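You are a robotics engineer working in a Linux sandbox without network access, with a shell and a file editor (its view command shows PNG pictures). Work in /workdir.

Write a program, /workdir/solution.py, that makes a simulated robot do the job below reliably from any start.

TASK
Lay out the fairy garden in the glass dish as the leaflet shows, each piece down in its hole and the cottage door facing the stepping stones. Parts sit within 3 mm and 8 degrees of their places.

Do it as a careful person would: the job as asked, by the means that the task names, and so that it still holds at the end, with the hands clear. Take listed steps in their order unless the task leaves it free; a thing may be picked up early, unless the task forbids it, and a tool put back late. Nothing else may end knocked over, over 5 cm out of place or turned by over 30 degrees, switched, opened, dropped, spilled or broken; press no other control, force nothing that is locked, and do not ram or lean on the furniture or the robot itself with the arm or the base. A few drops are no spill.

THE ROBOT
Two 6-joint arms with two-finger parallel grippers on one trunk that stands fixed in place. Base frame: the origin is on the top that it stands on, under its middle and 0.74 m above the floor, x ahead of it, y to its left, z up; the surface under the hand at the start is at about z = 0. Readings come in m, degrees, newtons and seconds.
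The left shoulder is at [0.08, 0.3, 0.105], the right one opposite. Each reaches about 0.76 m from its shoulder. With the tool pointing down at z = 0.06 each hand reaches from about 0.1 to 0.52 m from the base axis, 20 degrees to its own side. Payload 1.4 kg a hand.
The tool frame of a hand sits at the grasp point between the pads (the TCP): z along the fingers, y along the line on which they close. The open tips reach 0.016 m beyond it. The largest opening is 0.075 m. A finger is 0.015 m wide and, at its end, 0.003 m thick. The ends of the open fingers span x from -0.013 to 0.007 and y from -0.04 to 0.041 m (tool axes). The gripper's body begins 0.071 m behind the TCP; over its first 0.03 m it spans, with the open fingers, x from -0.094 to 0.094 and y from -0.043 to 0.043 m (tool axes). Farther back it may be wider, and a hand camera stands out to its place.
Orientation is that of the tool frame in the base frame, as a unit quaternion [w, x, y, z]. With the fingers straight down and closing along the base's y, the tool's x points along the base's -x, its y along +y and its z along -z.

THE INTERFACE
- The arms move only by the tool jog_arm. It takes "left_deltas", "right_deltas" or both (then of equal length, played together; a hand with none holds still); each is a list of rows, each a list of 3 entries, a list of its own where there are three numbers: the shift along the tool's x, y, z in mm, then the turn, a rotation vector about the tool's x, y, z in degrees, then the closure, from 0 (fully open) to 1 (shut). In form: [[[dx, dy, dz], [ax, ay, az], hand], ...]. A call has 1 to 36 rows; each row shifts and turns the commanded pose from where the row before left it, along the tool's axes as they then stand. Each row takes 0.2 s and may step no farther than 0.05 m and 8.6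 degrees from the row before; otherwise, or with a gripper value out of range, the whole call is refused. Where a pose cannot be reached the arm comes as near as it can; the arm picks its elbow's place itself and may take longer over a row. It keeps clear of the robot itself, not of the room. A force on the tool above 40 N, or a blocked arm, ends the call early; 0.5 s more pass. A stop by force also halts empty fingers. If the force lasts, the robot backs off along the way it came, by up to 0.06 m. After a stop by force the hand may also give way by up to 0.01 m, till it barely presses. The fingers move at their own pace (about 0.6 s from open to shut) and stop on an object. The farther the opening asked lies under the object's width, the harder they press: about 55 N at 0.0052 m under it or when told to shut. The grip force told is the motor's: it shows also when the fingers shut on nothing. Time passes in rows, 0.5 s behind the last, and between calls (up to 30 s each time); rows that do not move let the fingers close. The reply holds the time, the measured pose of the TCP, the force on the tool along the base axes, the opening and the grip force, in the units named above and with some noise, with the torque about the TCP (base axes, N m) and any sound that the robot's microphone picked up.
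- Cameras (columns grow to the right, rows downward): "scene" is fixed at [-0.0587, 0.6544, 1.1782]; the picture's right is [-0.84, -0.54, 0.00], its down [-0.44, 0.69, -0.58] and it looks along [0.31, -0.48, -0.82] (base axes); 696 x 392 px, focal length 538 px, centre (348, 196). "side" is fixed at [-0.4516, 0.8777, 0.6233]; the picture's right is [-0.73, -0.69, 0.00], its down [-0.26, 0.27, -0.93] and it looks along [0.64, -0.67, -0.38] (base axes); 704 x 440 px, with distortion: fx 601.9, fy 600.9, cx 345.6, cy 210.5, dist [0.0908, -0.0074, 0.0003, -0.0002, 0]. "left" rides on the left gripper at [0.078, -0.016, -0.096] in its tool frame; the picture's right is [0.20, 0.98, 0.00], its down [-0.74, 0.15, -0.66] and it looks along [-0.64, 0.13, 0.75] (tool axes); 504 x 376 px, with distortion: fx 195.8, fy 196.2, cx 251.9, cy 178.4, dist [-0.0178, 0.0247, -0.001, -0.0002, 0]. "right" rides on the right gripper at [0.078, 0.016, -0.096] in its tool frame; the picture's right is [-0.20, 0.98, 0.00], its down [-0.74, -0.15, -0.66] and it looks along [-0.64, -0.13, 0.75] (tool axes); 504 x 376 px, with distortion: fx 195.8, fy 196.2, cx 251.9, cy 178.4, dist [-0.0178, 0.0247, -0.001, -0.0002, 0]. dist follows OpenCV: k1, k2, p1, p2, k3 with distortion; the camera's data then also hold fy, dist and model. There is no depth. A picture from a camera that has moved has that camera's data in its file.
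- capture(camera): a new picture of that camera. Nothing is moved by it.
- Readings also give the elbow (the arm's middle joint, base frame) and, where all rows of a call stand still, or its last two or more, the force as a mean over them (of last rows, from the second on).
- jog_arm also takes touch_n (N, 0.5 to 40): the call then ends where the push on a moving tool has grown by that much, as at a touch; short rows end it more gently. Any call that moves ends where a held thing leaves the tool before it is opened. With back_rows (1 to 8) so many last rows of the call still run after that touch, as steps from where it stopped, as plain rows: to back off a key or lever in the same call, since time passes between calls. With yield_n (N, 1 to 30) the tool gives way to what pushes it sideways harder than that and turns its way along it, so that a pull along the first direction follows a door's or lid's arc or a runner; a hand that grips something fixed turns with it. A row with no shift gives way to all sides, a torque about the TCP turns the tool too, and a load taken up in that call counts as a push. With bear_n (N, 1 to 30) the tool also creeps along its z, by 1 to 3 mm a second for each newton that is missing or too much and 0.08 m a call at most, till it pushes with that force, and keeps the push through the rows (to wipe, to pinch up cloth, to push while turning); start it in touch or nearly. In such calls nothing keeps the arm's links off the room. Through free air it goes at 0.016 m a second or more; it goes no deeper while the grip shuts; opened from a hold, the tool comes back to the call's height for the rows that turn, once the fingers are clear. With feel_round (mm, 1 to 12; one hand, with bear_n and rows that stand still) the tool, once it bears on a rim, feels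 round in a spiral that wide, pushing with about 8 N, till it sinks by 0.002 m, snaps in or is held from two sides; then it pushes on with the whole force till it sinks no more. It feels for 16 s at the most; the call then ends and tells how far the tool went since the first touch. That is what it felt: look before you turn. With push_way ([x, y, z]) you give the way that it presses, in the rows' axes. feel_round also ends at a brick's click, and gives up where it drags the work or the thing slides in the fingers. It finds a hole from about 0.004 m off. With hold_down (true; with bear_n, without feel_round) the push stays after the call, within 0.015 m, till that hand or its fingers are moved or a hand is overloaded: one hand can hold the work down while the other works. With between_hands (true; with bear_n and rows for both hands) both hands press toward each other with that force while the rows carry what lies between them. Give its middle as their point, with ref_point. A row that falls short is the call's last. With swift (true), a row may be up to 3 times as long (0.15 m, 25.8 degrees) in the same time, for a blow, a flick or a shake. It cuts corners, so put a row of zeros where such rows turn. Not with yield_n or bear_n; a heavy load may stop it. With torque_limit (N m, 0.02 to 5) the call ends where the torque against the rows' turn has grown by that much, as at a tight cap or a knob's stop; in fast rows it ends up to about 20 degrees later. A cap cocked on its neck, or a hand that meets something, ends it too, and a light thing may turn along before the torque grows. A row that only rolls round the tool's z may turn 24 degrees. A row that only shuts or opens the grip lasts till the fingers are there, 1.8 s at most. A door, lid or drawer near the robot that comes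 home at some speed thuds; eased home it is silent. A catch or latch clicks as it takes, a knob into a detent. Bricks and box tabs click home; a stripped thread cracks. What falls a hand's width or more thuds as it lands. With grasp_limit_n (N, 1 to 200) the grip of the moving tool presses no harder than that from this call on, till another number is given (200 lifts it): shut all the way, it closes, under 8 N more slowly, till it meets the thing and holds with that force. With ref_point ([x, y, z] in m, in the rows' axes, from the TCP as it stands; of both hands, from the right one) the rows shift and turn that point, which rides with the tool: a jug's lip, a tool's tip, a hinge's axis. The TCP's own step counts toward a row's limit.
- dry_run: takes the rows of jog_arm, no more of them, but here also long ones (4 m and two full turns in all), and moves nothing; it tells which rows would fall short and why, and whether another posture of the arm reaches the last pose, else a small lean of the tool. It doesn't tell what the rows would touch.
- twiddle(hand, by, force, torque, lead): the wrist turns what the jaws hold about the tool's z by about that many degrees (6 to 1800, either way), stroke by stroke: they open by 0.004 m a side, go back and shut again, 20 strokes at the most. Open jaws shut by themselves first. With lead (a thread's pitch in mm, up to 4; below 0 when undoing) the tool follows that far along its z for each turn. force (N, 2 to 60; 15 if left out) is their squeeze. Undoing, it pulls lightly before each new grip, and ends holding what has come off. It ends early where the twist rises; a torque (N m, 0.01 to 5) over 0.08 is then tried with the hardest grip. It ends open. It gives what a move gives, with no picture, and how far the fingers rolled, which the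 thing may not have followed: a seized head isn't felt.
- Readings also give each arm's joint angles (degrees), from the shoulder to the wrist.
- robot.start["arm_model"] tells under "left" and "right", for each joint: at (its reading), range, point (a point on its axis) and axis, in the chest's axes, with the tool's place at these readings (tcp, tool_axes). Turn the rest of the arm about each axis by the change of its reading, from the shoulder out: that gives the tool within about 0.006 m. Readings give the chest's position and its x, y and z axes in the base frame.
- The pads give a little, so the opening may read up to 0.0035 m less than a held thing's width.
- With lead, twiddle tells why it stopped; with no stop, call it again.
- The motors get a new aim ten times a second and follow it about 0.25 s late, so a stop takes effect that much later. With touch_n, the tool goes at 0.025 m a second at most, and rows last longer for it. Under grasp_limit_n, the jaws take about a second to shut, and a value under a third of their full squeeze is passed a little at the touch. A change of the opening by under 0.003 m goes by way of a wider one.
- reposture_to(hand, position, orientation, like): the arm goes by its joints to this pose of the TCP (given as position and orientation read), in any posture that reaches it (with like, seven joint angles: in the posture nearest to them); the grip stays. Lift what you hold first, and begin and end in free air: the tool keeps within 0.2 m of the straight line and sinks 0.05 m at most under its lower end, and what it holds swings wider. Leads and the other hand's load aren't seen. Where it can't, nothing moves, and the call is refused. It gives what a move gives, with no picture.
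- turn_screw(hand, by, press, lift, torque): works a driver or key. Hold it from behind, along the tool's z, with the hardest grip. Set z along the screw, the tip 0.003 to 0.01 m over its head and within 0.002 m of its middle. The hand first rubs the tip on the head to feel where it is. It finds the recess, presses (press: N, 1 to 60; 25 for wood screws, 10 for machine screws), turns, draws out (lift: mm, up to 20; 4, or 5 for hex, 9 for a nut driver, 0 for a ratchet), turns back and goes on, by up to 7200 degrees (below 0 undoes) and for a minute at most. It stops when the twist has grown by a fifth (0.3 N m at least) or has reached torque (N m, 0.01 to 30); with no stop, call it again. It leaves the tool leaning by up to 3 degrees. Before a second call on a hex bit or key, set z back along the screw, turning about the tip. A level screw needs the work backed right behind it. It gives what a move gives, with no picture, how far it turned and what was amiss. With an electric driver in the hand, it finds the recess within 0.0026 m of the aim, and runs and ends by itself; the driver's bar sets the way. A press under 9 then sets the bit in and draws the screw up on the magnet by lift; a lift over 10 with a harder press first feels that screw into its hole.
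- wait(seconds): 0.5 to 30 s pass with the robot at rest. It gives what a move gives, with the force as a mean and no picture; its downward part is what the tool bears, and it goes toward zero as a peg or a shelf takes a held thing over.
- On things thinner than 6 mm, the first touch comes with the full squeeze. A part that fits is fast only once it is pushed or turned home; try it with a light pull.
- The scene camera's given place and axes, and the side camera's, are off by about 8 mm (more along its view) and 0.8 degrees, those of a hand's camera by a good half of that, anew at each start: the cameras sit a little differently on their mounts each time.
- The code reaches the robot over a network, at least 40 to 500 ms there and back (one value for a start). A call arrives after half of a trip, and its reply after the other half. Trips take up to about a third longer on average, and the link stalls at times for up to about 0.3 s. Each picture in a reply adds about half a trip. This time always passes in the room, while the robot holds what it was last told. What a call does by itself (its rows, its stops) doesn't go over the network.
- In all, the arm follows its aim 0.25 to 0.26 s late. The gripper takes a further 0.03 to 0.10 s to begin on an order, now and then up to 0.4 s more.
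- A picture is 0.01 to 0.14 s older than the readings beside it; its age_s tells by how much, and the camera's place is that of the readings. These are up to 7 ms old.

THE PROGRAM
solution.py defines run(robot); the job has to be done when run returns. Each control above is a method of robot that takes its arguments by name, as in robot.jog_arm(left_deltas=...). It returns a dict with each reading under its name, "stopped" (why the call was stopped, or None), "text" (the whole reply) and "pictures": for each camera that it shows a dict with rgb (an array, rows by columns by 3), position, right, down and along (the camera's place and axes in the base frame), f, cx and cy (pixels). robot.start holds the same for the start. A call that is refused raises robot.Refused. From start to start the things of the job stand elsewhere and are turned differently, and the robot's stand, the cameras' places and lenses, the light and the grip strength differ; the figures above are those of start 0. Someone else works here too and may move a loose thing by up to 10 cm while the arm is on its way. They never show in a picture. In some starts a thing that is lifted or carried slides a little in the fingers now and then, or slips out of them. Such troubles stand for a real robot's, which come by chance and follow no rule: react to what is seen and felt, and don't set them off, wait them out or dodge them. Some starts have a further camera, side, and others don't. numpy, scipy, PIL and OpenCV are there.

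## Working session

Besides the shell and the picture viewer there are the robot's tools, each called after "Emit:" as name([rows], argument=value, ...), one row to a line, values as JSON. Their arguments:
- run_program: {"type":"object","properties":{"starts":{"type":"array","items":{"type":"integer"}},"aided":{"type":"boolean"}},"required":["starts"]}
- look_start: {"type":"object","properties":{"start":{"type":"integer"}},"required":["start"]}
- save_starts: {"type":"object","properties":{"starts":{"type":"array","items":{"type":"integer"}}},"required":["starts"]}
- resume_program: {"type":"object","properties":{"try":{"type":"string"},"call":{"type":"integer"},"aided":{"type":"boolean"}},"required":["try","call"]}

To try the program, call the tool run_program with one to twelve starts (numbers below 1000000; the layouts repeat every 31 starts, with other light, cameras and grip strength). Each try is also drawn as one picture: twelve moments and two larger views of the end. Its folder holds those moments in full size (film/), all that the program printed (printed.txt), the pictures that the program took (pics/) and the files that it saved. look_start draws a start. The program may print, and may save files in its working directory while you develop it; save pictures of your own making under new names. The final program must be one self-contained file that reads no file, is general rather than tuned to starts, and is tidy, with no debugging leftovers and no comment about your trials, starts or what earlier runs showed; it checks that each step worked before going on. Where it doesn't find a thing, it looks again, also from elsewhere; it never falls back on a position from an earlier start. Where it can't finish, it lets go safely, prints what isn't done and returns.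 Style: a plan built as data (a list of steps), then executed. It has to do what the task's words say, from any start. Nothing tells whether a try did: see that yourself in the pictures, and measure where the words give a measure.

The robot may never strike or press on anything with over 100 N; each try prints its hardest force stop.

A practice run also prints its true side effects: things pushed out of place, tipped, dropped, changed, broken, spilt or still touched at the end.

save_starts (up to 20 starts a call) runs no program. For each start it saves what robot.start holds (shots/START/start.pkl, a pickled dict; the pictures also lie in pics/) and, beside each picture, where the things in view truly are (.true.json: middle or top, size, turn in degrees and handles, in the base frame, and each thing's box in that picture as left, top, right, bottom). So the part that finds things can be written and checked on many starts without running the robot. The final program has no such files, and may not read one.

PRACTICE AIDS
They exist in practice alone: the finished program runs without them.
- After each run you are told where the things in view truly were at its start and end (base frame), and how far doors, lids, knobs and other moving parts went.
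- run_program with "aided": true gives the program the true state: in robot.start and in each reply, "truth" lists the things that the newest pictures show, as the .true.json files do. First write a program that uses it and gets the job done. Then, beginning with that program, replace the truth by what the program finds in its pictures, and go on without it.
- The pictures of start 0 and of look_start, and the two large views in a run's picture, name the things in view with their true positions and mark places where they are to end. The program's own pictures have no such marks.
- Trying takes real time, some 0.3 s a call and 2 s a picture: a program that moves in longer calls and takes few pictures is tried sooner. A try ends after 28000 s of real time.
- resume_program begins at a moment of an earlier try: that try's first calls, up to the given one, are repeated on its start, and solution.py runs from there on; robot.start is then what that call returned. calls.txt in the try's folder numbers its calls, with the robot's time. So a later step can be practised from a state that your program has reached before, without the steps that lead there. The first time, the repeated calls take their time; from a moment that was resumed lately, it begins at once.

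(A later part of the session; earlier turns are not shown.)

```bash
cd /workdir; cat src/p6_hand.py
```

```text
# ----------------------------------------------------------------------------- obstacles

# What the robot keeps the left hand out of. Drums (x, y, radius, bottom, top): over the arms' plates, and the
# mast's foot. Capsules (ends, radius): the mast, and the parked right arm's base, upper arm and forearm.
ROBOT_DRUMS = np.array([*((60, y, 46, 31, 59) for y in (369, 231, -231, -369)), (0, 0, 54, 0, 49), (0, 0, 38, 0, 90)]) * MM
ROBOT_CAPSULES = [(np.array(start) * MM, np.array(end) * MM, radius * MM) for start, end, radius in (
    ((21, 0, 50), (-128, 0, 450), 23), ((60, -300, 0), (78, -308, 105), 50),
    ((78, -308, 105), (21, -282, 361), 50), ((0, -272, 420), (222, -376, 481), 50))]
MAST = ROBOT_CAPSULES[0]


def capsule_gap(points, start, end, radius):
    """How far each point stays outside a capsule."""
    axis, offset = end - start, points - start
    part = np.clip((offset * axis).sum(-1) / (axis * axis).sum(-1), 0, 1)
    return length(offset - part[..., None] * axis) - radius


def drum_gap(points, x, y, radius, bottom, top):
    """About how far each point stays outside an upright drum."""
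    return np.maximum(length(points[..., :2] - (x, y)) - radius, np.maximum(bottom - points[..., Z], points[..., Z] - top))


class Terrain:
    """The height of whatever stands on the table, widened by a series of margins.

    Other people's things count as tall all over or, for `tight` spots, only away from their edges.
    """

    CELL = 2 * MM
    MARGINS = (0, 1, 2, 4, 7, 10, 14)  # in cells
    CLUTTER_HEIGHTS = np.float32([0, 0.04, 0.128])
    WALL = 0.68

    def __init__(self, world, without=(), tight=False):
        self.table_end = max(world.table_end, world.dish.centre[Y])
        clutter = np.kron(world.clutter, np.ones((2, 2), np.uint8))
        heights = self.CLUTTER_HEIGHTS[clutter + cv2.erode(clutter, None, iterations=7 * tight)]
        x, y = np.indices(heights.shape) * self.CELL + TABLE[0, 0, :2, None, None]
        heights[np.hypot(x - 0.06, abs(y) - 0.3) < 0.045] = 0.1
        heights[np.hypot(x, y) < 0.05] = 0.09
        heights[x > self.WALL] = 1
        for thing in world.things:
            for solid in thing.shape.solids if thing.ever_seen and not thing.held and thing not in without else ():
                self.stamp(heights, solid, thing.pose, x, y)
        for solid in GLASS_RIM if world.dish.ever_seen else ():
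            self.stamp(heights, solid, world.dish.pose, x, y)
        kernels = [cv2.getStructuringElement(form, (3, 3)) for form in (cv2.MORPH_RECT, cv2.MORPH_CROSS)]
        maps = [heights]
        for margin in range(1, self.MARGINS[-1] + 1):
            heights = cv2.dilate(heights, kernels[margin % 2])
            maps += [heights] * (margin in self.MARGINS)
        self.maps = np.stack(maps, -1)

    def stamp(self, heights, solid, pose, x, y):
        cells = cell_of(apply(pose, solid.corners), self.CELL)
        area = tuple(slice(max(low, 0), max(high + 1, 0)) for low, high in zip(cells.min(0), cells.max(0)))
        a, b, c, d = (solid.planes @ inverse(pose)).T
        c = np.where(abs(c) < 1e-6, 1e-6, c)
        limits = (0.5 * MM - a * x[area][..., None] - b * y[area][..., None] - d) / c
        top, bottom = limits[..., c > 0].min(-1), limits[..., c < 0].max(-1)
        heights[area] = np.where(top > bottom, np.maximum(heights[area], top), heights[area])

    def heights(self, points):
        """The height under each point, for each margin."""
        cells = np.clip(cell_of(points, self.CELL), 0, np.array(self.maps.shape[:2]) - 1)
        return self.maps[cells[..., 0], cells[..., 1]]

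    def room(self, points, bulk):
        """How many margins a cloud of points clears; bulky points (1, 2) need wider ones."""
        headroom = np.array([0.5, 3, 6])[bulk, None] * MM + 0.4 * self.CELL * np.outer(bulk, self.MARGINS)
        free = self.heights(points) < points[..., Z, None] - headroom
        free &= capsule_gap(points, *MAST)[..., None] > self.CELL * np.array(self.MARGINS)
        return (free.sum(-1) - bulk).min(-1)


@lru_cache
def gripper_cloud(side, opening):
    """Points on the outside of a gripper and its camera, and the bulk of each."""
    levels = np.r_[16:-12:-4, -13:-68:-9]
    front, _, inner, outer = (np.interp(-levels, -FINGER[:, 0], column) for column in FINGER.T[1:])
    back = np.interp(levels, (-49, 16), (-93, -7.5))
    fingers = np.vstack([np.c_[x, sign * (y + opening / 2), levels] for sign in (1, -1)
                         for x in (front + 1, (front + back) / 2, back) for y in (inner, outer)])
    half = max(50, opening / 2 + 26)
    body = grid(np.linspace(-94, 6, 5), np.linspace(-half, half, 6), [-68, -110])
    wrist = np.vstack([ring(36, z, x=-44, count=8) for z in (-140, -190)])
    camera = grid([35, 62, 94], np.array([-6, 16, 39]) * (-1 if side == "left" else 1), [-82, -112])
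    points = np.vstack([fingers, body, wrist, camera])
    return points * MM, np.digitize(-points[:, Z], (12, 60))


# ---------------------------------------------------------------------------------- hands

class Setback(Exception):
    """A part of a step did not work; the step may be tried again."""


CAMERA_MOUNT = np.array([[0.20220, -0.73864, -0.64306, 0.0781], [0.97934, 0.15251, 0.13277, -0.016],
                         [0.0, -0.65662, 0.75422, -0.0967], [0, 0, 0, 1]])
WIDE_OPEN = 75 * MM
WRIST_MOTOR = apply(turn(Y, -90 * DEG), np.vstack([ring(30, along, count=8) for along in (45, 75, 104)])) * MM


def camera_pose(data):
    pose = shift(data["position"])
    pose[:3, :3] = Rotation.from_matrix(np.array([data["right"], data["down"], data["along"]]).T).as_matrix()
    return pose


class Hand:
    """One arm. It tracks the pose it was last told (`aim`) and closes the loop on its readings."""

    ROW_SHIFT, ROW_TURN, ROWS = 40 * MM, 8 * DEG, 36
    # Friction stops a joint short of its aim: by about LEAD, when it comes in from the side of RUN_UP.
    RUN_UP = np.array([1.2, -1.8, -2, 2.4, 2.6, 1.2]) * DEG
    LEAD = np.array([-0.3, 0.42, 0.45, -0.58, -0.53, -0.33]) * DEG

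    def __init__(self, robot, world, side):
        self.robot, self.world, self.side = robot, world, side
        self.mirror = 1 if side == "left" else -1
        self.mount = np.diag([1, self.mirror, 1, 1]) @ CAMERA_MOUNT @ np.diag([self.mirror, 1, 1, 1])
        self.tool = Tool(world.belief, side)
        self.camera = Frame(world.belief, self.tool, self.mount, spread(0.3, 0.3, 3.7, 4.3))
        self.load, self.grip, self.lead = None, 0.0, self.LEAD
        self.approach = UP  # the line of its short moves, per unit of height
        self.trail = []  # the last waypoints by which it came
        self.shunned = []  # poses at which something went wrong
        self.read(robot.start)
        self.aim, self.opening = self.joints, self.width
        self.astray = False  # whether the robot may have cut rows short, so that `aim` is not what it follows

    @property
    def pose(self):
        self.tool.assume(self.joints)
        return self.tool.pose

    def read(self, reply):
        pose = shift(np.array(reply[self.side + "_position"]) - SHOULDER[self.side])
        pose[:3, :3] = Rotation.from_quat(np.roll(reply[self.side + "_orientation"], -1)).as_matrix()
        self.joints = joint_angles(pose)
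        self.width = reply[self.side + "_gripper_width"]
        self.force = np.array(reply[self.side + "_contact_force"])  # DEV
        self.tool.assume(self.joints)

    def look(self):
        data = self.robot.capture(camera=self.side)["pictures"][self.side]
        self.joints = joint_angles(shift(-SHOULDER[self.side]) @ camera_pose(data) @ inverse(self.mount))
        return Picture(data, self.camera, self.joints, fingers_shape(round(self.width / MM)))

    def see_fingers(self, picture):
        """Learn from the fingers' outline how the camera sits on the hand."""
        picture.refresh()
        jacobian, doubt = self.world.belief.relation(self.tool, self.camera)
        fit = picture.match(picture.fingers, self.tool.pose, doubt)
        if fit and fit.score > 0.45:
            self.world.belief.correct(jacobian, *tempered(fit, picture, picture.fingers))

    # --- commands

    def path(self, waypoints):
        """The joints at the aim and after each of the rows that lead through the waypoints."""
        path = [self.aim]
        for goal in np.clip(waypoints, JOINT_LOW + 0.3 * DEG, JOINT_HIGH - 0.3 * DEG):
            for count in itertools.count(1):
                joints = np.linspace(path[-1], goal, count + 1)
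                poses = link_poses(joints)[-1]
                if near(poses[:-1], poses[1:], self.ROW_SHIFT, self.ROW_TURN).all():
                    break
            path += list(joints[1:])

    def rows(self, path, opening):
        poses = link_poses(path)[-1]
        closure = float(np.clip(1 - opening / WIDE_OPEN, 0, 1))
        return {self.side + "_deltas": [[(step[3:] / MM).tolist(), (step[:3] / DEG).tolist(), closure]
                                        for step in change(np.eye(4), inverse(poses[:-1]) @ poses[1:])]}

    def drive(self, *waypoints):
        path = self.path(waypoints)
        for first in range(0, len(path) - 1, self.ROWS):
            batch = path[first:first + self.ROWS + 1]
            try:
                reply = self.robot.jog_arm(**self.rows(batch, self.opening))
            except self.robot.Refused as refusal:
                raise Setback(f"a move of the {self.side} arm was refused: {refusal}") from refusal
            self.read(reply)
            self.aim = batch[-1]
            self.astray |= self.clearance(batch[1:], self.width).min() < 25 * MM
            load = self.load
            if load and self.width < max(0.3 * self.grip, 1.5 * MM):
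                self.lose_load()
            if reply["stopped"] or "out of reach" in reply["text"] or abs(self.aim - self.joints).max() > 8 * DEG:
                log("STOPPED", reply["stopped"], [l for l in reply["text"].splitlines() if "reach" in l], (self.aim - self.joints) / DEG, self.width / MM, origin(self.pose) / MM, self.force)  # DEV
                self.aim, self.astray = self.joints, True
                self.regain()
                if self.load is load:
                    raise self.balk(self.tool.pose_at(path[-1]), f"stopped short ({reply['stopped'] or 'out of reach'})")
            if self.load is not load:
                raise Setback(f"the {load.name} slipped out of the fingers")

    def balk(self, pose, trouble):
        """A setback at a pose, which later plans will avoid."""
        self.shunned.append(pose)
        return Setback(f"the {self.side} hand {trouble}")

    def lose_load(self):
        """Note that the held piece has fallen, to somewhere under the hand."""
        below = origin(self.pose) * (1, 1, 0)
        self.load.put(shift(below + UP * self.world.support(below[None], self.load)), np.zeros(6))
        self.load.known = False
        self.load = None

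    def regain(self):
        """If the aim may be astray, make the pose that the arm has the pose that it is told."""
        if not self.astray:
            return
        pose = shift(SHOULDER[self.side]) @ link_poses(self.joints)[-1]
        orientation = np.roll(Rotation.from_matrix(pose[:3, :3]).as_quat(), 1)
        try:
            reply = self.robot.reposture_to(hand=self.side, position=origin(pose).tolist(), orientation=orientation.tolist())
        except self.robot.Refused:
            log("regain refused")  # DEV
            return
        self.aim, self.astray = self.joints, False
        self.read(reply)
        log("   regained", (self.aim - self.joints) / DEG)  # DEV

    def jaws(self, opening):
        if abs(min(opening, WIDE_OPEN) - self.opening) > 0.5 * MM:
            self.opening = min(opening, WIDE_OPEN)
            self.drive(self.aim)

    # --- long moves

    def clearance(self, joints, opening):
        """About how far the hand is, at these joints, from where the robot stops it to keep clear of itself."""
        links = [shift(SHOULDER[self.side]) @ link for link in link_poses(joints)]
        as_left = (1, self.mirror, 1)
        cloud = gripper_cloud(self.side, round(opening / MM))[0]
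        points = apply(links[-1], cloud) * as_left
        shoulder, elbow, wrist = (origin(link)[:, None] * as_left for link in links[1:4])
        forearm = elbow + (wrist - elbow) * np.linspace(0, 1, 9)[:, None]
        own = [(SHOULDER["left"] * (1, 1, 0), shoulder, 0.05), (shoulder, elbow, 0.042)]
        return np.min([capsule_gap(points, *capsule).min(1) for capsule in own + ROBOT_CAPSULES]
                      + [capsule_gap(forearm, *capsule).min(1) - 0.05 for capsule in ROBOT_CAPSULES]
                      + [drum_gap(points, *drum).min(1) for drum in ROBOT_DRUMS]
                      + [capsule_gap(apply(self.tool.pose_at(joints), cloud), *MAST).min(1)], 0)

    def room(self, joints, terrain, opening=None, laden=True):
        """How many of the terrain's margins the hand clears at these joints; 0 or less if it can't be there."""
        opening = self.width if opening is None else opening
        points, bulk = gripper_cloud(self.side, round(opening / MM))
        if self.load and laden:
            corners = apply(self.load.local, self.load.shape.edges.point[::4])
            points, bulk = np.vstack([points, corners]), np.r_[bulk, np.ones(len(corners), int)]
        room = np.zeros(len(joints), int)
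        possible = joint_room(joints) > 2 * DEG
        if possible.any():
            joints = joints[possible]
            poses = self.tool.pose_at(joints)
            wrists = poses @ shift(-WRIST_TO_TOOL) @ turn(Z, -joints[:, 5]) @ turn(X, -joints[:, 4])
            room[possible] = np.minimum(terrain.room(apply(poses, points), bulk),
                                        terrain.room(apply(wrists, WRIST_MOTOR), np.full(len(WRIST_MOTOR), 2)))
        return room

    def stance(self, swing, radius, height, tilt, roll=0, lean=0):
        """Joints for a pose given round the shoulder, in degrees and metres; outwards is positive."""
        pose = (turn(Z, self.mirror * swing * DEG) @ shift((radius, 0, height - SHOULDER[self.side][Z]))
                @ turn(Y, -tilt * DEG) @ turn(X, lean * DEG) @ turn(Z, self.mirror * roll * DEG) @ turn(Y, np.pi))
        return joint_angles(pose)

    def vantage(self, point, bearing, distance, terrain):
        """Joints from which the camera sees a point past the fingers, from about that side, and their cost."""
        veer, slant, farther, roll = grid((0, -25, 25, -50, 50, -90, 90, -135, 135, 180), (50, 38, 26, 12),
                                          (0, 0.03, 0.06, 0.1, 0.15), np.arange(0, 360, 30)).T
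        poses = (shift(point) @ turn(Z, bearing + veer * DEG) @ turn(Y, slant * DEG) @ shift(np.outer(distance + farther, UP))
                 @ turn(Z, roll * DEG) @ turn(Y, 197 * DEG) @ shift(-origin(self.mount)))
        joints = self.tool.joints_for(poses)
        costs = ((veer / 35) ** 2 + ((slant - 38) / 14) ** 2 + farther / 0.03 - 4 * (-1 - poses[:, Z, Z])
                 + 0.3 * abs(joints - self.joints).max(1))
        usable = np.flatnonzero((joint_room(joints) > 5 * DEG) & (joints[:, 2] > 40 * DEG) & (poses[:, Z, 3] > 0.11))
        usable = usable[np.argsort(costs[usable])[:300]]
        usable = usable[(self.room(joints[usable], terrain) >= 5) & (self.clearance(joints[usable], self.width) > 14 * MM)]
        usable = usable[self.room(self.tool.joints_for(raised(poses[usable], -15 * MM)), terrain) >= 4]
        return (costs[usable[0]], joints[usable[0]]) if len(usable) else (np.inf, None)

    def aloft(self, joints, height, radius=None):
        """Joints above a pose, with the hand tipped outwards no more than that height needs."""
        pose = self.tool.pose_at(joints)
        out = (origin(pose) - SHOULDER[self.side]) * (1, 1, 0)
        move = max(height - pose[Z, 3], 0) * UP + (unit(out) * radius - out if radius else 0)
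        tips = np.outer(np.arange(0, 70, 4) * DEG, np.cross(unit(out), UP))
        options = self.tool.joints_for(nudged(pose, np.c_[tips, np.tile(move, (len(tips), 1))]))
        options[:, 5] = np.clip(options[:, 5], JOINT_LOW[5] + 4 * DEG, JOINT_HIGH[5] - 4 * DEG)
        return options[np.argmax(joint_room(options) > 3 * DEG)]

    def travel(self, goal, terrain, opening=None):
        """Go to these joints by the lowest way that keeps well clear of everything, and set the jaws on the way."""
        self.regain()
        self.approach = UP
        way = self.way_to(goal, terrain, max(opening or 0, self.width))
        if not way and self.trail:
            trail, self.trail = self.trail, []
            self.drive(*np.repeat(trail[::-1], 2, 0))
            way = self.way_to(goal, terrain, max(opening or 0, self.width))
        if not way:
            raise self.balk(self.tool.pose_at(goal), "finds no free way")
        self.trail = (self.trail + way)[-2 if len(way) > 1 else -4:]
        if opening and len(way) > 1 and self.pose[Z, 3] < 0.11:
            self.drive(way.pop(0))
        self.opening = opening or self.opening
        self.drive(*np.repeat(way, 2, 0))

    def way_to(self, goal, terrain, opening):
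        start, end = origin(self.pose), origin(self.tool.pose_at(goal))
        ways = [[goal]] if min(start[Z], end[Z]) > 0.115 or length((end - start)[:2]) < 0.03 else []
        ways += [[self.aloft(self.joints, height, radius), self.aloft(goal, height, radius), goal]
                 for radius in (None, 0.3) for height in (0.105, 0.13, 0.155, 0.18, 0.21, 0.25)]
        rated = []
        for way in ways:
            joints = np.vstack([np.linspace(a, b, 2 + int(abs(b - a).max() / (2 * DEG)))
                                for a, b in itertools.pairwise([self.joints, *way])])
            places = origin(link_poses(joints)[-1])
            away = np.minimum(length(places - places[0]), length(places - places[-1]))
            sagging = self.tool.joints_for(raised(self.tool.pose_at(joints), -np.minimum(0.3 * away, 14 * MM)))
            sagging = np.clip(sagging, JOINT_LOW + 2.1 * DEG, JOINT_HIGH - 2.1 * DEG)
            leeway = 3 + self.clearance(joints, opening) // (5 * MM)
            lack = np.minimum(2 + away // 0.03, 5) - np.minimum(self.room(sagging, terrain, opening), leeway)
            rated.append((lack[away > 5 * MM].max(initial=0), len(rated), way))
            if rated[-1][0] <= 0 and self.can_follow(way, opening):
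                return way
        for lack, _, way in sorted(rated):
            if 0 < lack < 4 and self.can_follow(way, opening):
                log("tight way", lack, _)  # DEV
                return way
        return None

    def can_follow(self, way, opening):
        """Whether the robot would let the hand go this way."""
        path = self.path(way)
        if len(path) > self.ROWS:
            path = np.vstack([path[np.linspace(0, len(path) - 9, self.ROWS - 8).astype(int)], path[-8:]])
        verdict = self.robot.dry_run(**self.rows(path, opening))["text"]
        if "fall short" in verdict: log("DRY", len(path) - 1, verdict[:160])  # DEV
        return f"{self.side} hand would fall short" not in verdict

    def admits(self, pose, line, opening):
        """Whether the robot lets the hand come to a pose along a line, with a little to spare all round."""
        poses = np.vstack([raised(pose, np.array([40, 20, 0]) * MM, unit(line)), shift(ring(MM, 0, count=4)) @ pose])
        joints = self.tool.joints_for(poses) + self.LEAD
        return (self.clearance(joints, opening).min() > 10 * MM
                or self.can_follow([self.aloft(self.aim, 0.18), self.aloft(joints[0], 0.18), *joints], opening))

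    # --- short moves

    def swoop(self, pose, point):
        """Bring a point of the hand down on a pose with all joints in motion, so that each stops at its usual lead.

        Close to the robot the hand comes in straighter and, if need be, a little aside; returns how far aside.
        """
        self.regain()
        joints = self.tool.joints_for(pose)
        if joint_room(joints) < 0:
            raise self.balk(pose, "does not reach its place")
        places = apply(link_poses(joints + 1e-4 * np.eye(7, 6))[-1], point[None])[:, 0]
        slopes = (places[:6] - places[6]).T / 1e-4
        around = self.tool.joints_for(shift(ring(MM, 0, count=8)) @ pose)
        outwards = (around[self.clearance(around, self.width).argmax()] - joints) / MM
        for swing, aside in ((1, 0), (0.33, 0), (0, 0), (0, 1.5 * MM), (0, 3 * MM)):
            run_up = swing * self.RUN_UP
            run_up += np.linalg.pinv(slopes) @ (18 * MM * unit(self.approach) - slopes @ run_up)
            way = joints + aside * outwards + self.lead + np.outer((1, 1, 0.66, 0.33, 0), run_up)
            if self.clearance(way, self.width).min() > 30 * MM or self.can_follow(way, self.width):
                break
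        else:
            raise self.balk(pose, "would come too near the robot")
        self.drive(*way)
        unusual = self.aim - self.joints - self.LEAD
        self.astray |= abs(unusual).max() > 1.3 * DEG
        self.lead = (self.lead + self.LEAD + unusual.clip(-DEG, DEG)) / 2
        return aside

    def hover(self, pose, point, tolerance):
        """Swoop until a point of the hand is plumb with its place at that pose."""
        for attempt in range(7):
            aside = self.swoop(pose, point)
            miss = (apply(pose, point[None]) - apply(self.pose, point[None]))[0]
            if length(miss[:2]) < tolerance * (1 + 0.1 * attempt) + aside / 2:
                break
        log("   hover", attempt, miss / MM, change(self.pose, pose)[:3] / DEG)  # DEV
        if length(miss[:2]) > 5 * MM:
            raise self.balk(pose, "does not get to its place")

    def rise(self, height):
        """Aim higher by that much along the line of approach, or lower if it is negative."""
        steps = np.linspace(0, height, 2 + int(abs(height) / (8 * MM)))
        joints = self.tool.joints_for(raised(self.tool.pose_at(self.aim), steps, self.approach))
        self.drive(*(self.aim + joints[1:] - joints[0]))

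    def sink(self, level, push):
        """Go down to that level, or until the aim is `push` lower than the hand gets; returns that lag."""
        lag = 0.0
        for _ in range(15):
            start = self.pose[Z, 3]
            if start < level + 0.8 * MM or lag > push - 0.5 * MM:
                break
            step = np.clip(0.8 * (start - level), 1.5 * MM, push + 2 * MM - lag)
            self.rise(-step)
            lag = max(lag + step - start + self.pose[Z, 3], 0)
        return lag

    def relax(self):
        """Stop pushing, without moving."""
        self.drive(self.joints + np.clip(self.aim - self.joints, -0.3 * DEG, 0.3 * DEG))
```

```bash
cd /workdir; cat src/p7_routes.py src/p9_plan.py
```

```text
# -------------------------------------------------------------------------------- routes

PAD = np.array([-1, 0, 10]) * MM  # the point of the tool that pinches
TIPS = np.array([(6, 0, 17), (-7.5, 0, 17)]) * MM
REGRASP_COST = 7.0
# Ways to get at a piece in a tight spot, the plain one first: coming along the fingers and not from above; pinching
# with an edge of the pads; standing to one side, so that the nearer finger slides the piece out as it closes.
KNACKS = tuple(itertools.product((0, 1), (0, -1, 1), (0, -1, 1)))
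Grasp = namedtuple("Grasp", "cost pose approach opening hold")
Route = namedtuple("Route", "cost hand grasp width goal", defaults=(None,) * 4)
NO_ROUTE = Route(np.inf)
# Where a piece is to go: its pose within `base` (None is the table), and how deep it sinks in there.
Goal = namedtuple("Goal", "name base local depth")


def goal_pose(goal):
    return goal.base.pose @ goal.local if goal.base else goal.local


def alike(kind, pose):
    """All poses in which a piece looks the same as in this one."""
    if kind.yaws:
        return pose @ turn(Z, np.array(kind.yaws) * DEG)
    return pose @ turn(Z, np.arctan2(pose[Z, Y], pose[Z, X]) + np.arange(0, 360, 12) * DEG)


def open_for(width):
    return min(width + 17 * MM, WIDE_OPEN)


def between_pads(local, hold):
    """A piece's pose in the hand once the pads have squared and centred it, if it was meant to be held as in `hold`."""
    normal, pad = unit(hold[:3, Y] * (1, 1, 0)), apply(hold, PAD[None])
    pinched = apply(local, pad - pad @ normal * normal)[0]
    squared = nudged(np.eye(4), np.r_[np.cross(local[:3, :3] @ normal, (0, 1, 0)), 0, 0, 0])
    return shift(pinched * (1, 0, 1)) @ squared @ shift(-pinched) @ local


def pose_costs(hand, poses, terrain, opening, lift):
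    """How awkward each tool pose is, where the hand must also get away by that lift; infinite if it can't be."""
    flat, lifted = poses.reshape(-1, 4, 4), (shift(lift) @ poses).reshape(-1, 4, 4)
    costs = np.full(len(flat), np.inf)
    keep = np.flatnonzero((flat[:, Z, Z] < -0.4) & (abs(flat[:, Z, Y]) < 0.3))
    joints, above = hand.tool.joints_for(flat[keep]), hand.tool.joints_for(lifted[keep])
    slack = np.minimum(joint_room(joints), joint_room(above)) / DEG
    elbow = np.minimum(joints[:, 2], above[:, 2]) / DEG
    usable = slack > 2
    keep, joints, slack, elbow = keep[usable], joints[usable], slack[usable], elbow[usable]
    room = hand.room(joints, terrain, opening, laden=False).clip(0, 5)
    leeway = np.minimum(hand.clearance(joints, opening), hand.clearance(above[usable], opening)) / MM
    tilt = np.arccos(-flat[keep, Z, Z].clip(-1, 1)) / DEG
    costs[keep] = (np.array([np.inf, 15, 5, 2, 0.6, 0])[room] + (tilt / 20) ** 2 + 0.1 * joints[:, 5] ** 2
                   + np.interp(slack, (2, 4, 10), (5, 0.9, 0)) + np.interp(elbow, (26, 40, 68), (2, 0.5, 0))
                   + np.interp(leeway, (-8, 0, 6, 14), (14, 6, 1.5, 0), left=np.inf))
    for pose in hand.shunned if len(keep) else ():
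        rise = flat[keep, Z, 3] - pose[Z, 3]
        for angle, cost in ((30, 6), (8, 14)):
            costs[keep] += cost * near(raised(pose, rise), flat[keep], 12 * MM + 0.7 * abs(rise), angle * DEG)
    return costs.reshape(poses.shape[:-2])


def grasps(hand, kind, pose, grip, terrain, knacks):
    """The best way for a hand to take a piece that has this pose, for each way of holding it by that grip."""
    stands = alike(kind, pose)
    if pose[Z, Z] < np.cos(12 * DEG) and not kind.yaws:
        stands = stands[np.argsort(abs(stands[:, Z, Y]))[:6]]
    under = terrain.heights(apply(pose, kind.shape.centre[None]) + ring(9 * MM, 0, count=8))[:, 0]
    floor = max(apply(pose, kind.shape.corners)[:, Z].min(), under.min())
    pitches, width = np.arange(grip.pitches[0], grip.pitches[1] + 1, 5) * DEG, grip.width * MM
    slides = pose[Z, 3] + pose[Z, Z] * grip.height * MM < 20 * MM
    for flip, (axial, edge, side) in itertools.product((0, 180) if len(kind.yaws) == 1 else (0,), knacks):
        pinches = PAD + np.outer(4.5 * edge + 2.8 * abs(edge) * np.sin(2 * pitches), (MM, 0, 0))
        holds = shift(grip.height * MM * UP) @ turn(Z, (grip.angle + flip) * DEG) @ turn(Y, np.pi + pitches) @ shift(-pinches)
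        aside = np.array([0, side * slides * (WIDE_OPEN - open_for(width)) / 2, 0])
        opening = open_for(width + 2 * length(aside))
        poses = stands[:, None] @ holds @ shift(aside)
        poses = raised(poses, np.maximum(floor + 1.2 * MM - apply(poses, TIPS)[..., Z].min(-1), 0))
        lines = np.where(axial, poses[..., :3, Z] / np.minimum(poses[..., Z, Z, None], -0.4), UP)
        costs = grip.cost + 3 * (axial + abs(edge) + abs(side)) + pose_costs(hand, poses, terrain, opening, 30 * MM * lines)
        for k, ranking in enumerate(costs.T.argsort()[:, :2]):
            for best in ranking[np.isfinite(costs[ranking, k])]:
                hold = inverse(stands[best]) @ poses[best, k] @ shift(-aside)
                yield Grasp(costs[best, k], poses[best, k], lines[best, k], opening, hold)


def releases(hand, kind, holds, width, goal, terrain):
    """For each hold, the tool poses that leave the piece at its goal, and their costs."""
    place = goal_pose(goal)
    poses = alike(kind, place)[:, None] @ holds
    rim = apply(place, kind.shape.corners)[:, Z].min() + goal.depth
    short = np.maximum(rim + 2 * MM - apply(poses, TIPS)[..., Z].min(-1), 0)
    costs = pose_costs(hand, raised(poses, short), terrain, width + 10 * MM, (goal.depth + 12 * MM) * UP)
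    excess = (short - max(goal.depth - 2 * MM, 4 * MM)) / MM
    return poses, 1.5 * costs + 0.2 * short / MM + np.interp(excess, (-1, 0, 1.3), (0, 1, 40), right=np.inf)


def direct_routes(hands, kind, pose, goals, terrain, knacks=KNACKS[:1]):
    """The cheapest way to take a piece from this pose to each goal in one grasp."""
    best = [NO_ROUTE] * len(goals)
    for grip, hand in itertools.product(kind.grips, hands):
        promising = any(route.cost > grip.cost for route in best)
        found = list(grasps(hand, kind, pose, grip, terrain, knacks)) if promising else []
        admitted = lru_cache(lambda i: hand.admits(found[i].pose, found[i].approach, found[i].opening))
        for k, goal in enumerate(goals if found else ()):
            holds = np.array([grasp.hold for grasp in found])
            costs = [grasp.cost for grasp in found] + releases(hand, kind, holds, grip.width * MM, goal, terrain)[1].min(0)
            for i in costs.argsort()[:60]:
                if costs[i] < best[k].cost and admitted(i):
                    best[k] = Route(costs[i], hand, found[i], grip.width * MM, goal)
    return best


def free_places(piece, terrain, rest):
    """Free places on the table where a piece can rest that way between two grasps."""
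    rest = shift(-piece.centre_at(rest) * (1, 1, 0) - apply(rest, piece.shape.corners)[:, Z].min() * UP) @ rest
    spots = grid(np.arange(0.12, 0.45, 0.02), np.arange(-0.45, terrain.table_end, 0.02), [0])
    around = np.vstack([ring(piece.shape.radius * part, 3 * MM, count=10) for part in (0.4, 1)])
    spots = spots[terrain.room(spots[:, None] + around, np.zeros(len(around), int)) >= 4]
    chosen = []
    for wanted in ((0.22, 0, 0), (0.32, 0, 0), (0.14, 0, 0), (0.25, 0.1, 0), (0.25, -0.1, 0), (0.2, 0.16, 0),
                   (0.2, -0.16, 0), (0.32, 0.3, 0), (0.32, -0.3, 0), (0.22, 0.5, 0), (0.4, 0.5, 0), piece.centre):
        if len(spots):
            chosen.append(spots[length(spots - wanted).argmin()])
            spots = spots[length(spots - chosen[-1]) > 0.04]
    sweep = 360 if rest[Z, Z] < 0.9 else 360 / len(piece.kind.yaws) if piece.kind.yaws else 1
    return [Goal(None, None, shift(spot) @ turn(Z, yaw * DEG) @ rest, 0.0) for spot in chosen for yaw in np.arange(0, sweep, 45)]


def plan_route(hands, piece, goal, terrain, stopovers):
    """The first leg of the best way to a goal: straight there, or to a stopover for a new grasp.

    A fallen piece that can't be stood up from where it lies is first laid where it can.
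    One that sits in a hole or slot is only ever lifted straight up.
    """
    def by_way_of(places, onward, best):
        firsts = direct_routes(hands, piece.kind, piece.pose, places, terrain, knacks)
        for first in sorted(firsts, key=lambda route: route.cost):
            if first.cost + REGRASP_COST < best.cost:
                cost = first.cost + REGRASP_COST + onward(goal_pose(first.goal))
                best = first._replace(cost=cost) if cost < best.cost else best
        return best

    def to_goal(pose):
        direct, = direct_routes(hands, piece.kind, pose, [goal], terrain)
        return min(direct.cost, 40 + 100 * length(origin(pose) - (0.25, 0, 0)))

    def to_stand(pose):
        stands = [Goal(None, None, shift(piece.centre_at(pose) * (1, 1, 0)) @ turn(Z, yaw * DEG), 0.0)
                  for yaw in (range(0, 360, 45) if piece.kind.yaws else [0])]
        direct, *others = direct_routes(hands, piece.kind, pose, [goal, *stands], terrain)
        return min(direct.cost, *(REGRASP_COST + other.cost for other in others))

    for knacks in (KNACKS[:1], KNACKS[:9] if piece.parent else KNACKS):
        route, = direct_routes(hands, piece.kind, piece.pose, [goal], terrain, knacks)
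        if route.cost > REGRASP_COST + 1:
            route = by_way_of(stopovers(piece), to_goal, route)
        if route.hand is None and piece.tilt > 12 * DEG:
            route = by_way_of(free_places(piece, terrain, piece.pose), to_stand, route)
        if route.cost < 18:
            break
    return route
# ----------------------------------------------------------------------------------- plan

Step = namedtuple("Step", "piece seat")
PLAN = [
    Step("pond", "pond"),
    Step("stone", "door stone"),
    Step("stone", "gate stone"),
    Step("cottage", "cottage"),
    Step("roof", "cottage top"),
    Step("chimney", "roof peg"),
    Step("yellow toadstool", "right toadstool"),
    Step("red toadstool", "left toadstool"),
    Step("red toadstool", "front toadstool"),
    Step("fern", "left fern"),
    Step("fern", "right fern"),
    Step("moss", "moss"),
    Step("fence", "left fence"),
    Step("fence", "right fence"),
]


def run(robot):
    gardener = Gardener(robot, PLAN)
    persist(gardener.survey)
    work(gardener)  # DEV
def work(gardener):  # DEV
    for _ in range(3):
        for step in PLAN:
            gardener.place(step)
        persist(gardener.inspect)
        if all(map(gardener.done, PLAN)):
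            break
    persist(gardener.withdraw)
    for step in PLAN:
        if not gardener.done(step):
            print(f"Not done: the {step.piece} is not in its place ({step.seat}).")
```

```bash
cd /workdir; cat src/p8_gardener.py
```

```text
# --------------------------------------------------------------------------------- skills

# Stances (swing, radius, height, tilt, roll) high above everything, from which a hand sees its side.
SURVEY = ((0, 0.2, 0.165, 2, 0), (-5, 0.25, 0.17, 5, 70), (35, 0.22, 0.165, 3, 100), (60, 0.2, 0.165, 2, 15),
          (75, 0.32, 0.21, 17, -15), (40, 0.3, 0.2, 12, 70), (30, 0.33, 0.21, 17, 10), (0, 0.33, 0.2, 15, -10),
          (-35, 0.33, 0.21, 17, 10), (-65, 0.2, 0.165, 2, 15), (-90, 0.18, 0.16, 3, 80), (-82, 0.19, 0.16, 3, -60),
          (-70, 0.3, 0.2, 12, -10), (-40, 0.3, 0.2, 12, -70), (0, 0.24, 0.17, 5, -100))
PARKED = (25, 0.22, 0.24, 20, 0)
# Points of the dish that the last check looks at, and from which side.
INSPECTION = ((-60, -20, 215), (-50, 10, 150), (0, -10, 270), (60, -20, 325), (50, 10, 30))
# Where a piece is offered to its hole, one try after the other, in units of the hole's play.
OFFERS = np.vstack([np.zeros((3, 3)), ring(1.1, 0, count=3), -ring(1.1, 0, count=3), ring(2.1, 0, count=9)])


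def persist(action, *arguments, tries=3):
    """Run an action until it ends without a setback; returns whether it did."""
    for _ in range(tries):
        try:
            action(*arguments)
            return True
        except Setback as setback:
            print(f"Setback: {setback}.")
    return False


class Gardener:
    """Carries out the steps of a plan with both hands."""

    def __init__(self, robot, plan):
        self.robot, self.plan = robot, plan
        self.world = World([step.piece for step in plan])
        self.hands = [Hand(robot, self.world, side) for side in SHOULDER]
        self.cameras = {name: Frame(self.world.belief, None, camera_pose(data), spread(0.5, 0.5, 7, 7))
                        for name, data in robot.start["pictures"].items() if name not in SHOULDER}
        self.surveys = 0
        self.route = None  # that of the piece taken last
        self.tight = False  # whether the piece at hand can only be had from close to other things
        self.retry = False  # whether a failed delivery may be tried again with the same grasp

    def terrain(self, *without):
        return Terrain(self.world, without, self.tight)

    def park(self, busy=None):
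        for hand in self.hands:
            parked = hand.stance(*PARKED)
            if hand is not busy and abs(hand.aim - parked).max() > DEG:
                hand.travel(parked, self.terrain())

    # --- looking

    def overview(self):
        return [Picture(self.robot.capture(camera=name)["pictures"][name], camera) for name, camera in self.cameras.items()]

    def survey(self):
        """Look over the whole table, from other stances each time."""
        for hand in self.hands:
            hand.drive(hand.aloft(hand.joints, 0.17), hand.stance(*PARKED))
        pictures = self.overview()
        variation = np.array([8, 0, 0, 0, 20]) * np.sin(2 * self.surveys)
        self.surveys += 1
        for hand in self.hands:
            for stance in SURVEY:
                hand.drive(*[hand.stance(*(stance + variation))] * 2)
                pictures.append(hand.look())
                hand.see_fingers(pictures[-1])
            hand.drive(hand.stance(*PARKED))
        self.world.take_stock(pictures, FOUND)
        self.world.map_clutter(pictures)

    def views(self, point, bearings, distance, hands):
        """Pictures of a point from about these sides, by whichever hand gets there best; none where no hand does."""
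        for bearing in bearings:
            terrain = self.terrain()
            (cost, joints), hand = min(((hand.vantage(point, bearing, distance, terrain), hand) for hand in hands),
                                       key=lambda option: option[0][0])
            if np.isfinite(cost):
                self.park(hand)
                if persist(hand.travel, joints, terrain, tries=1):
                    yield hand.look()

    def search(self, thing):
        """Look for a thing round its last place, and then everywhere."""
        print(f"Looking for the {thing.name}.")
        if thing.parent is self.world.holder:
            thing.parent.known = False
        if thing.ever_seen:
            bearings = (np.array([180, 90, 270, 0]) + 35 * len(thing.false_leads[1:])) * DEG
            pictures = list(self.views(thing.centre, bearings, 0.24, self.hands))
            self.park()
            self.world.take_stock(pictures + self.overview(), SURE)
        if not thing.known and self.surveys < 8:
            self.survey()
        thing.vain_searches = 0 if thing.known else thing.vain_searches + 1
        log("  searched", thing.name, thing.known, versus(thing))  # DEV

    # --- taking

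    @staticmethod
    def above(hand, pose, line, distances=(0.065, 0.05, 0.04, 0.03)):
        """Joints back from a pose along a line, at the first of the distances that is within easy reach."""
        options = hand.tool.joints_for(raised(pose, np.array(distances), unit(line)))
        return options[np.argmax(np.minimum(joint_room(options), 3 * DEG) + 0.1 * np.minimum(options[:, 2], 36 * DEG)
                                 + 5 * np.minimum(hand.clearance(options, hand.width), 12 * MM))]

    def sight(self, hand, piece):
        """Look at the piece that the hand is about to take, and at its neighbours.

        If a search has already confirmed it after a miss, the fingers will tell whether it is there.
        """
        picture, before = hand.look(), piece.pose
        score = self.world.observe(picture, piece)
        log("  sight", piece.name, score, change(before, piece.pose) / spread(1, 1, 1, 1), versus(piece))  # DEV
        if (score or 0) < FOUND and not piece.misses_at(piece.pose):
            piece.call_in_question()
            raise Setback(f"the {piece.name} is not where it was")
        self.world.review(picture, piece.centre, [piece])
        if not near(before, piece.pose, 9 * MM, 12 * DEG):
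            raise Setback(f"the {piece.name} stands otherwise than it seemed")

    def fetch(self, piece, route):
        hand, line, hold = route.hand, route.grasp.approach, inverse(piece.pose) @ route.grasp.pose
        self.park(hand)
        hand.travel(self.above(hand, route.grasp.pose, line), self.terrain(), route.grasp.opening)
        hand.approach = line
        self.sight(hand, piece)
        hand.hover(raised(piece.pose @ hold, 20 * MM, line), PAD, 3 * MM)
        self.sight(hand, piece)
        level = (piece.pose @ hold)[Z, 3]
        for _ in range(3):
            hand.hover(raised(piece.pose @ hold, 7 * MM, unit(line)), PAD, 1.2 * MM)
            hand.sink(level, 8 * MM)
            log("   down", _, change(hand.pose, piece.pose @ hold) / spread(1, 1, 1, 1), versus(piece))  # DEV
            if hand.pose[Z, 3] > level - 1.1 * MM:
                break
        if hand.pose[Z, 3] > level + 4 * MM:
            raise hand.balk(hand.pose, f"does not get down to the {piece.name}")
        hand.relax()
        hand.jaws(0)
        if not max(route.width - 6 * MM, 1.5 * MM) < hand.width < route.width + 4 * MM:
            log("   width", hand.width / MM)  # DEV
            hand.jaws(open_for(route.width))
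            piece.call_in_question()
            raise hand.balk(hand.pose, f"did not close on the {piece.name}")
        piece.put(between_pads(inverse(hand.pose) @ piece.pose, hold), piece.freedom * 0, hand.tool)
        piece.loosen(np.array([1 * DEG, 2 * DEG, 0.7 * DEG * bool(piece.kind.yaws), 1 * MM, 0.6 * MM, 0.8 * MM]))
        hand.load, hand.grip = piece, hand.width
        self.world.table_end = max(self.world.table_end, piece.centre[Y])
        self.route, self.retry = route._replace(grasp=route.grasp._replace(pose=hand.pose)), True
        log("   held", hand.width / MM, change(inverse(hold), piece.local) / spread(1, 1, 1, 1), versus(piece))  # DEV
        hand.rise(34 * MM)

    # --- placing

    def watch(self, hand, piece, goal):
        """Look at a held piece and at what it is to go into. A flat piece shows only its edge, which tells little."""
        picture = hand.look()
        before = piece.local  # DEV
        piece.loosen(0.1 * piece.freedom)
        held = self.world.observe(picture, piece, still=hand.grip < 6 * MM)
        base = self.world.observe(picture, goal.base) if goal.base else None
        if goal.base in self.world.pieces:
            self.world.observe(picture, self.world.dish, still=True, weight=0.3)
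        self.world.review(picture, piece.centre, [piece, goal.base])
        log("  watch", np.array([held, base], float) * 100, change(before, piece.local) / spread(1, 1, 1, 1), versus(piece, goal.base))  # DEV
        if base is not None and base < MISSING:
            goal.base.known = False
            raise Setback(f"the {goal.base.name} is not where it was")

    def bring(self, hand, piece, goal):
        """Carry a held piece over its goal; returns the goal, turned the way that suits the hand."""
        for _ in range(3):
            terrain = self.terrain()
            poses, costs = releases(hand, piece.kind, inverse(piece.local)[None], hand.width, goal, terrain)
            if not np.isfinite(costs.min()):
                raise Setback(f"the {piece.name} can't be set down the way it is held")
            planned = poses[costs.argmin(), 0]
            goal = goal._replace(local=goal.local @ inverse(goal_pose(goal)) @ planned @ piece.local)
            hand.travel(self.above(hand, raised(planned, goal.depth), UP, (0.03, 0.022, 0.016, 0.012)), terrain)
            self.watch(hand, piece, goal)
            if near(planned, goal_pose(goal) @ inverse(piece.local), 8 * MM, 5 * DEG):
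                return goal
        raise Setback(f"the {piece.name} keeps shifting in the fingers")

    def insert(self, hand, piece, goal):
        """Offer a held piece to its hole until it sinks in, and push it home; returns the goal as it was met."""
        def target(height):
            return shift(offer - drift + (goal.depth + height) * UP) @ goal_pose(goal) @ inverse(piece.local)

        play = 1.1 * MM if piece.name == "chimney" else 2 * MM
        drift = np.zeros(3)  # how the hand veers on its way down
        goal = self.bring(hand, piece, goal)
        for count, offer in enumerate(OFFERS * play):
            if count < 3 or count % 2:
                planned = target(6 * MM)
                hand.hover(planned, origin(piece.local), 3 * MM)
                self.watch(hand, piece, goal)
                if not near(planned, target(6 * MM), 8 * MM, 5 * DEG):
                    goal = self.bring(hand, piece, goal)
            hand.hover(target(4 * MM), origin(piece.local), 0.45 * play)
            rim = target(0)[Z, 3]
            reach = min(goal.depth, apply(target(-goal.depth), TIPS)[:, Z].min() - goal_pose(goal)[Z, 3])
            for _ in range(2):
                hand.sink(rim - goal.depth - 12 * MM, 8 * MM)
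                sunk = rim - hand.pose[Z, 3]
                log("   landed", count, "%.1f of %.1f" % (sunk / MM, reach / MM), change(piece.pose, goal_pose(goal)) / spread(1, 1, 1, 1), hand.force, versus(piece, goal.base))  # DEV
                if goal.depth == 0 and sunk > 10 * MM:
                    hand.rise(40 * MM)
                    raise hand.balk(hand.pose, f"feels no table under the {piece.name}")
                if goal.depth == 0 or sunk > max(0.6 * reach, 2 * MM):
                    return goal
                if sunk < 2.5 * MM:
                    break
            drift += 0.35 * (origin(piece.pose) - origin(goal_pose(goal)) - offer).clip(-3 * MM, 3 * MM) * (1, 1, 0)
            self.world.feel(piece, goal.base, -np.clip(sunk, -4 * MM, 3 * MM))
            hand.rise(14 * MM + max(sunk, 0))
        self.retry = False
        raise hand.balk(hand.pose, f"does not get the {piece.name} into its hole")

    def let_go(self, hand):
        hand.relax()
        terrain = self.terrain()
        openings = [min(hand.width + extra * MM, WIDE_OPEN) for extra in (24, 16, 10, 6)]
        rooms = [min(hand.room(hand.joints[None], terrain, opening, laden=False)[0], 3) for opening in openings]
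        hand.load.put(hand.pose @ hand.load.local, spread(2, 3, 2, 2))
        hand.load = None
        hand.jaws(openings[np.argmax(rooms)])

    def verify(self, hand, piece):
        """Look at a piece that the hand has set down; at one in its seat, from two sides."""
        side = np.cross(origin(hand.camera.pose) - piece.centre, UP)
        side *= np.sign(side @ -self.world.dish.pose[:3, Y])
        bearings = [np.arctan2(side[Y], side[X])] if piece.seat else []
        scores = []
        for picture in itertools.chain([hand.look()], self.views(piece.centre, bearings, 0.17, [hand])):
            self.world.observe(picture, self.world.dish)
            scores.append(self.world.observe(picture, piece))
            log("  verify", scores[-1], piece.home, change(piece.seat.local, piece.local) / spread(1, 1, 1, 1) if piece.seat else "", versus(piece, piece.parent))  # DEV
        piece.known = min((score for score in scores if score is not None), default=0) >= FOUND

    def deliver(self, hand, goal):
        piece = hand.load
        try:
            goal = self.insert(hand, piece, goal)
            self.let_go(hand)
        finally:
            # Whether let go or slipped out, a piece that left the hand over its goal is first sought there.
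            if not hand.load and length((piece.centre - piece.centre_at(goal_pose(goal)))[:2]) < 0.015:
                known = piece.known
                doubt = spread(1, 1.2, 0.8, 0.8) if goal.name else IN_SLOT if goal.base else spread(0.05, 3, 1.5, 0.1)
                piece.put(goal.local, doubt, goal.base, goal if goal.name else None)
                piece.known = known
        hand.rise(45 * MM)
        self.verify(hand, piece)

    def stopovers(self, piece):
        """Places where a piece can stand and wait for a new grasp."""
        if piece.name != "fence":
            return free_places(piece, self.terrain(piece), np.eye(4))
        holder = self.world.holder
        return [Goal(None, holder, slot, 9 * MM) for slot in HOLDER_SLOTS
                if holder.known and not self.world.taken(piece, holder.pose @ slot)]

    def put_aside(self, hand):
        """Stand a held piece on a free place, or else leave it where it was taken."""
        piece, terrain = hand.load, self.terrain()
        goals = self.stopovers(piece)
        costs = [releases(hand, piece.kind, inverse(piece.local)[None], hand.width, goal, terrain)[1].min()
                 + 10 * length(origin(goal_pose(goal)) - piece.centre) for goal in goals]
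        if np.isfinite(costs).any():
            persist(self.deliver, hand, goals[np.argmin(costs)], tries=1)
        if hand.load:
            pose, line = self.route.grasp.pose, self.route.grasp.approach
            hand.travel(self.above(hand, pose, line), terrain)
            hand.approach = line
            hand.hover(raised(pose, 12 * MM, line), PAD, 2 * MM)
            hand.sink(pose[Z, 3], 6 * MM)
            self.let_go(hand)
            piece.known = False
            hand.rise(45 * MM)

    # --- steps

    def goal_of(self, step):
        if step.seat in HOLES:
            x, y, depth = HOLES[step.seat][:3]
            return Goal(step.seat, self.world.dish, shift(np.array([x, y, SOIL - depth]) * MM), depth * MM)
        name, height, depth = MOUNTS[step.seat]
        base = next(piece for piece in self.world.pieces if piece.name == name)
        return Goal(step.seat, base, shift(height * MM * UP), depth * MM)

    def piece_for(self, step):
        """The piece that a step is about; of twins, the one on the same side as the step's hole."""
        pieces = [piece for piece in self.world.pieces if piece.name == step.piece]
        seated = {piece.seat.name: piece for piece in pieces if piece.seat}
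        if step.seat in seated:
            return seated[step.seat]
        loose = sorted((piece for piece in pieces if not piece.seat), key=lambda piece: piece.centre[Y])
        steps = sorted((other for other in self.plan if other.piece == step.piece and other.seat not in seated),
                       key=lambda other: goal_pose(self.goal_of(other))[Y, 3])
        return loose[steps.index(step)]

    def done(self, step):
        return self.piece_for(step).home

    def ready(self, goal):
        """Whether what a goal builds on is in its place, for all that is known."""
        return goal.base is self.world.dish or goal.base.home or not goal.base.known

    def way_aside(self, piece, point, terrain):
        """The best route that takes a piece to a free place well away from a point."""
        places = [place for place in self.stopovers(piece) if length(origin(goal_pose(place)) - point) > 0.125]
        routes = direct_routes(self.hands, piece.kind, piece.pose, places, terrain)
        return min(routes, key=lambda route: route.cost, default=NO_ROUTE)

    def next_move(self, piece, goal):
        """What to move next, and how: the piece itself, or one of the fewest others that keep the hands from it."""
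        def route_without(others):
            terrain = self.terrain(piece, *others)
            if self.ready(goal):
                return plan_route(self.hands, piece, goal, terrain, self.stopovers)
            return self.way_aside(piece, piece.centre, terrain)

        def distance(other):
            return min(length(other.centre - point) for point in (piece.centre, origin(goal_pose(goal))))

        in_the_way = self.world.riders(piece)
        if not in_the_way:
            self.tight = False
            route = route_without([])
            if route.cost > 20:
                self.tight = True
                bolder = route_without([])
                self.tight = bolder.cost + 5 < route.cost
                route = bolder if self.tight else route
            if route.hand:
                return piece, route
            crowd = [other for other in self.world.others(piece) if other in self.world.pieces and distance(other) < 0.12]
            crowd.sort(key=lambda other: (other.home, distance(other)))
            in_the_way = crowd if crowd and route_without(crowd).hand else []
            for spared in in_the_way[::-1]:
                rest = [other for other in in_the_way if other is not spared]
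                in_the_way = rest if rest and route_without(rest).hand else in_the_way
        for other in in_the_way:
            top = [other, *self.world.riders(other)][-1]
            route = self.way_aside(top, piece.centre, self.terrain(top))
            if route.hand:
                return top, route
        if piece.misses_at(piece.pose) < 3:
            piece.call_in_question()
        raise Setback(f"no hand can take the {piece.name} where it lies")

    def advance(self, piece, goal):
        """Take a piece one leg of the way to its goal."""
        for thing in (self.world.dish, *self.world.pieces):
            needed = thing in (piece, goal.base, self.world.dish)
            if not thing.known and (thing.vain_searches < 6 if needed else self.surveys < 3):
                self.search(thing)
            if needed and not thing.known:
                raise Setback(f"the {thing.name} is nowhere to be seen")
        if self.route and self.route.hand.load:
            if self.retry:
                self.retry = False
                self.deliver(self.route.hand, self.route.goal)
            else:
                self.put_aside(self.route.hand)
        elif not piece.home:
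            piece, route = self.next_move(piece, goal)
            log("ROUTE", piece.name, route.hand.side, "cost %.1f tilt %.0f width %.0f" % (route.cost, np.arccos(-route.grasp.pose[2, 2] * .99999) / DEG, route.width / MM), route.goal.name, route.hand.tool.joints_for(route.grasp.pose) / DEG)  # DEV
            self.fetch(piece, route)
            self.deliver(route.hand, route.goal)

    def place(self, step):
        """Carry out a step. While what it builds on is not ready, its piece is only taken off the dish."""
        piece, goal = self.piece_for(step), self.goal_of(step)
        for _ in range(12):
            if piece.home or not self.ready(goal) and self.world.support(piece.centre[None], piece)[0] < SOIL * MM:
                return
            if not persist(self.advance, piece, goal, tries=1) and not piece.known and piece.vain_searches > 2:
                return

    def inspect(self):
        """Look at the whole garden from several sides, and again at each piece that leaves a doubt."""
        def look_at(point, *bearings):
            facing = np.arctan2(dish.pose[Y, X], dish.pose[X, X])
            for picture in self.views(point, facing + np.array(bearings) * DEG, 0.19, self.hands):
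                self.world.observe(picture, dish)
                for seated in scores:
                    score = self.world.observe(picture, seated) if length(seated.centre - point) < 0.1 else None
                    scores[seated] += [] if score is None else [score]

        dish = self.world.dish
        scores = {piece: [] for piece in self.world.pieces if piece.seat}
        for x, y, bearing in INSPECTION if scores else ():
            look_at(apply(dish.pose, np.array([[x, y, SOIL + 15]]) * MM)[0], bearing)
        for piece in scores:
            if not piece.home or max(scores[piece], default=0) < FOUND:
                look_at(piece.centre, 240, 0, 120)
            if scores[piece]:
                piece.known = max(scores[piece]) >= FOUND
            log("  inspect", piece.name, piece.home, len(scores[piece]), change(piece.seat.local, piece.local) / spread(1, 1, 1, 1), versus(piece, piece.parent))  # DEV

    def withdraw(self):
        """Set down whatever is still held and take the hands clear."""
        for hand in self.hands:
            if hand.load:
                self.put_aside(hand)
        self.park()
```

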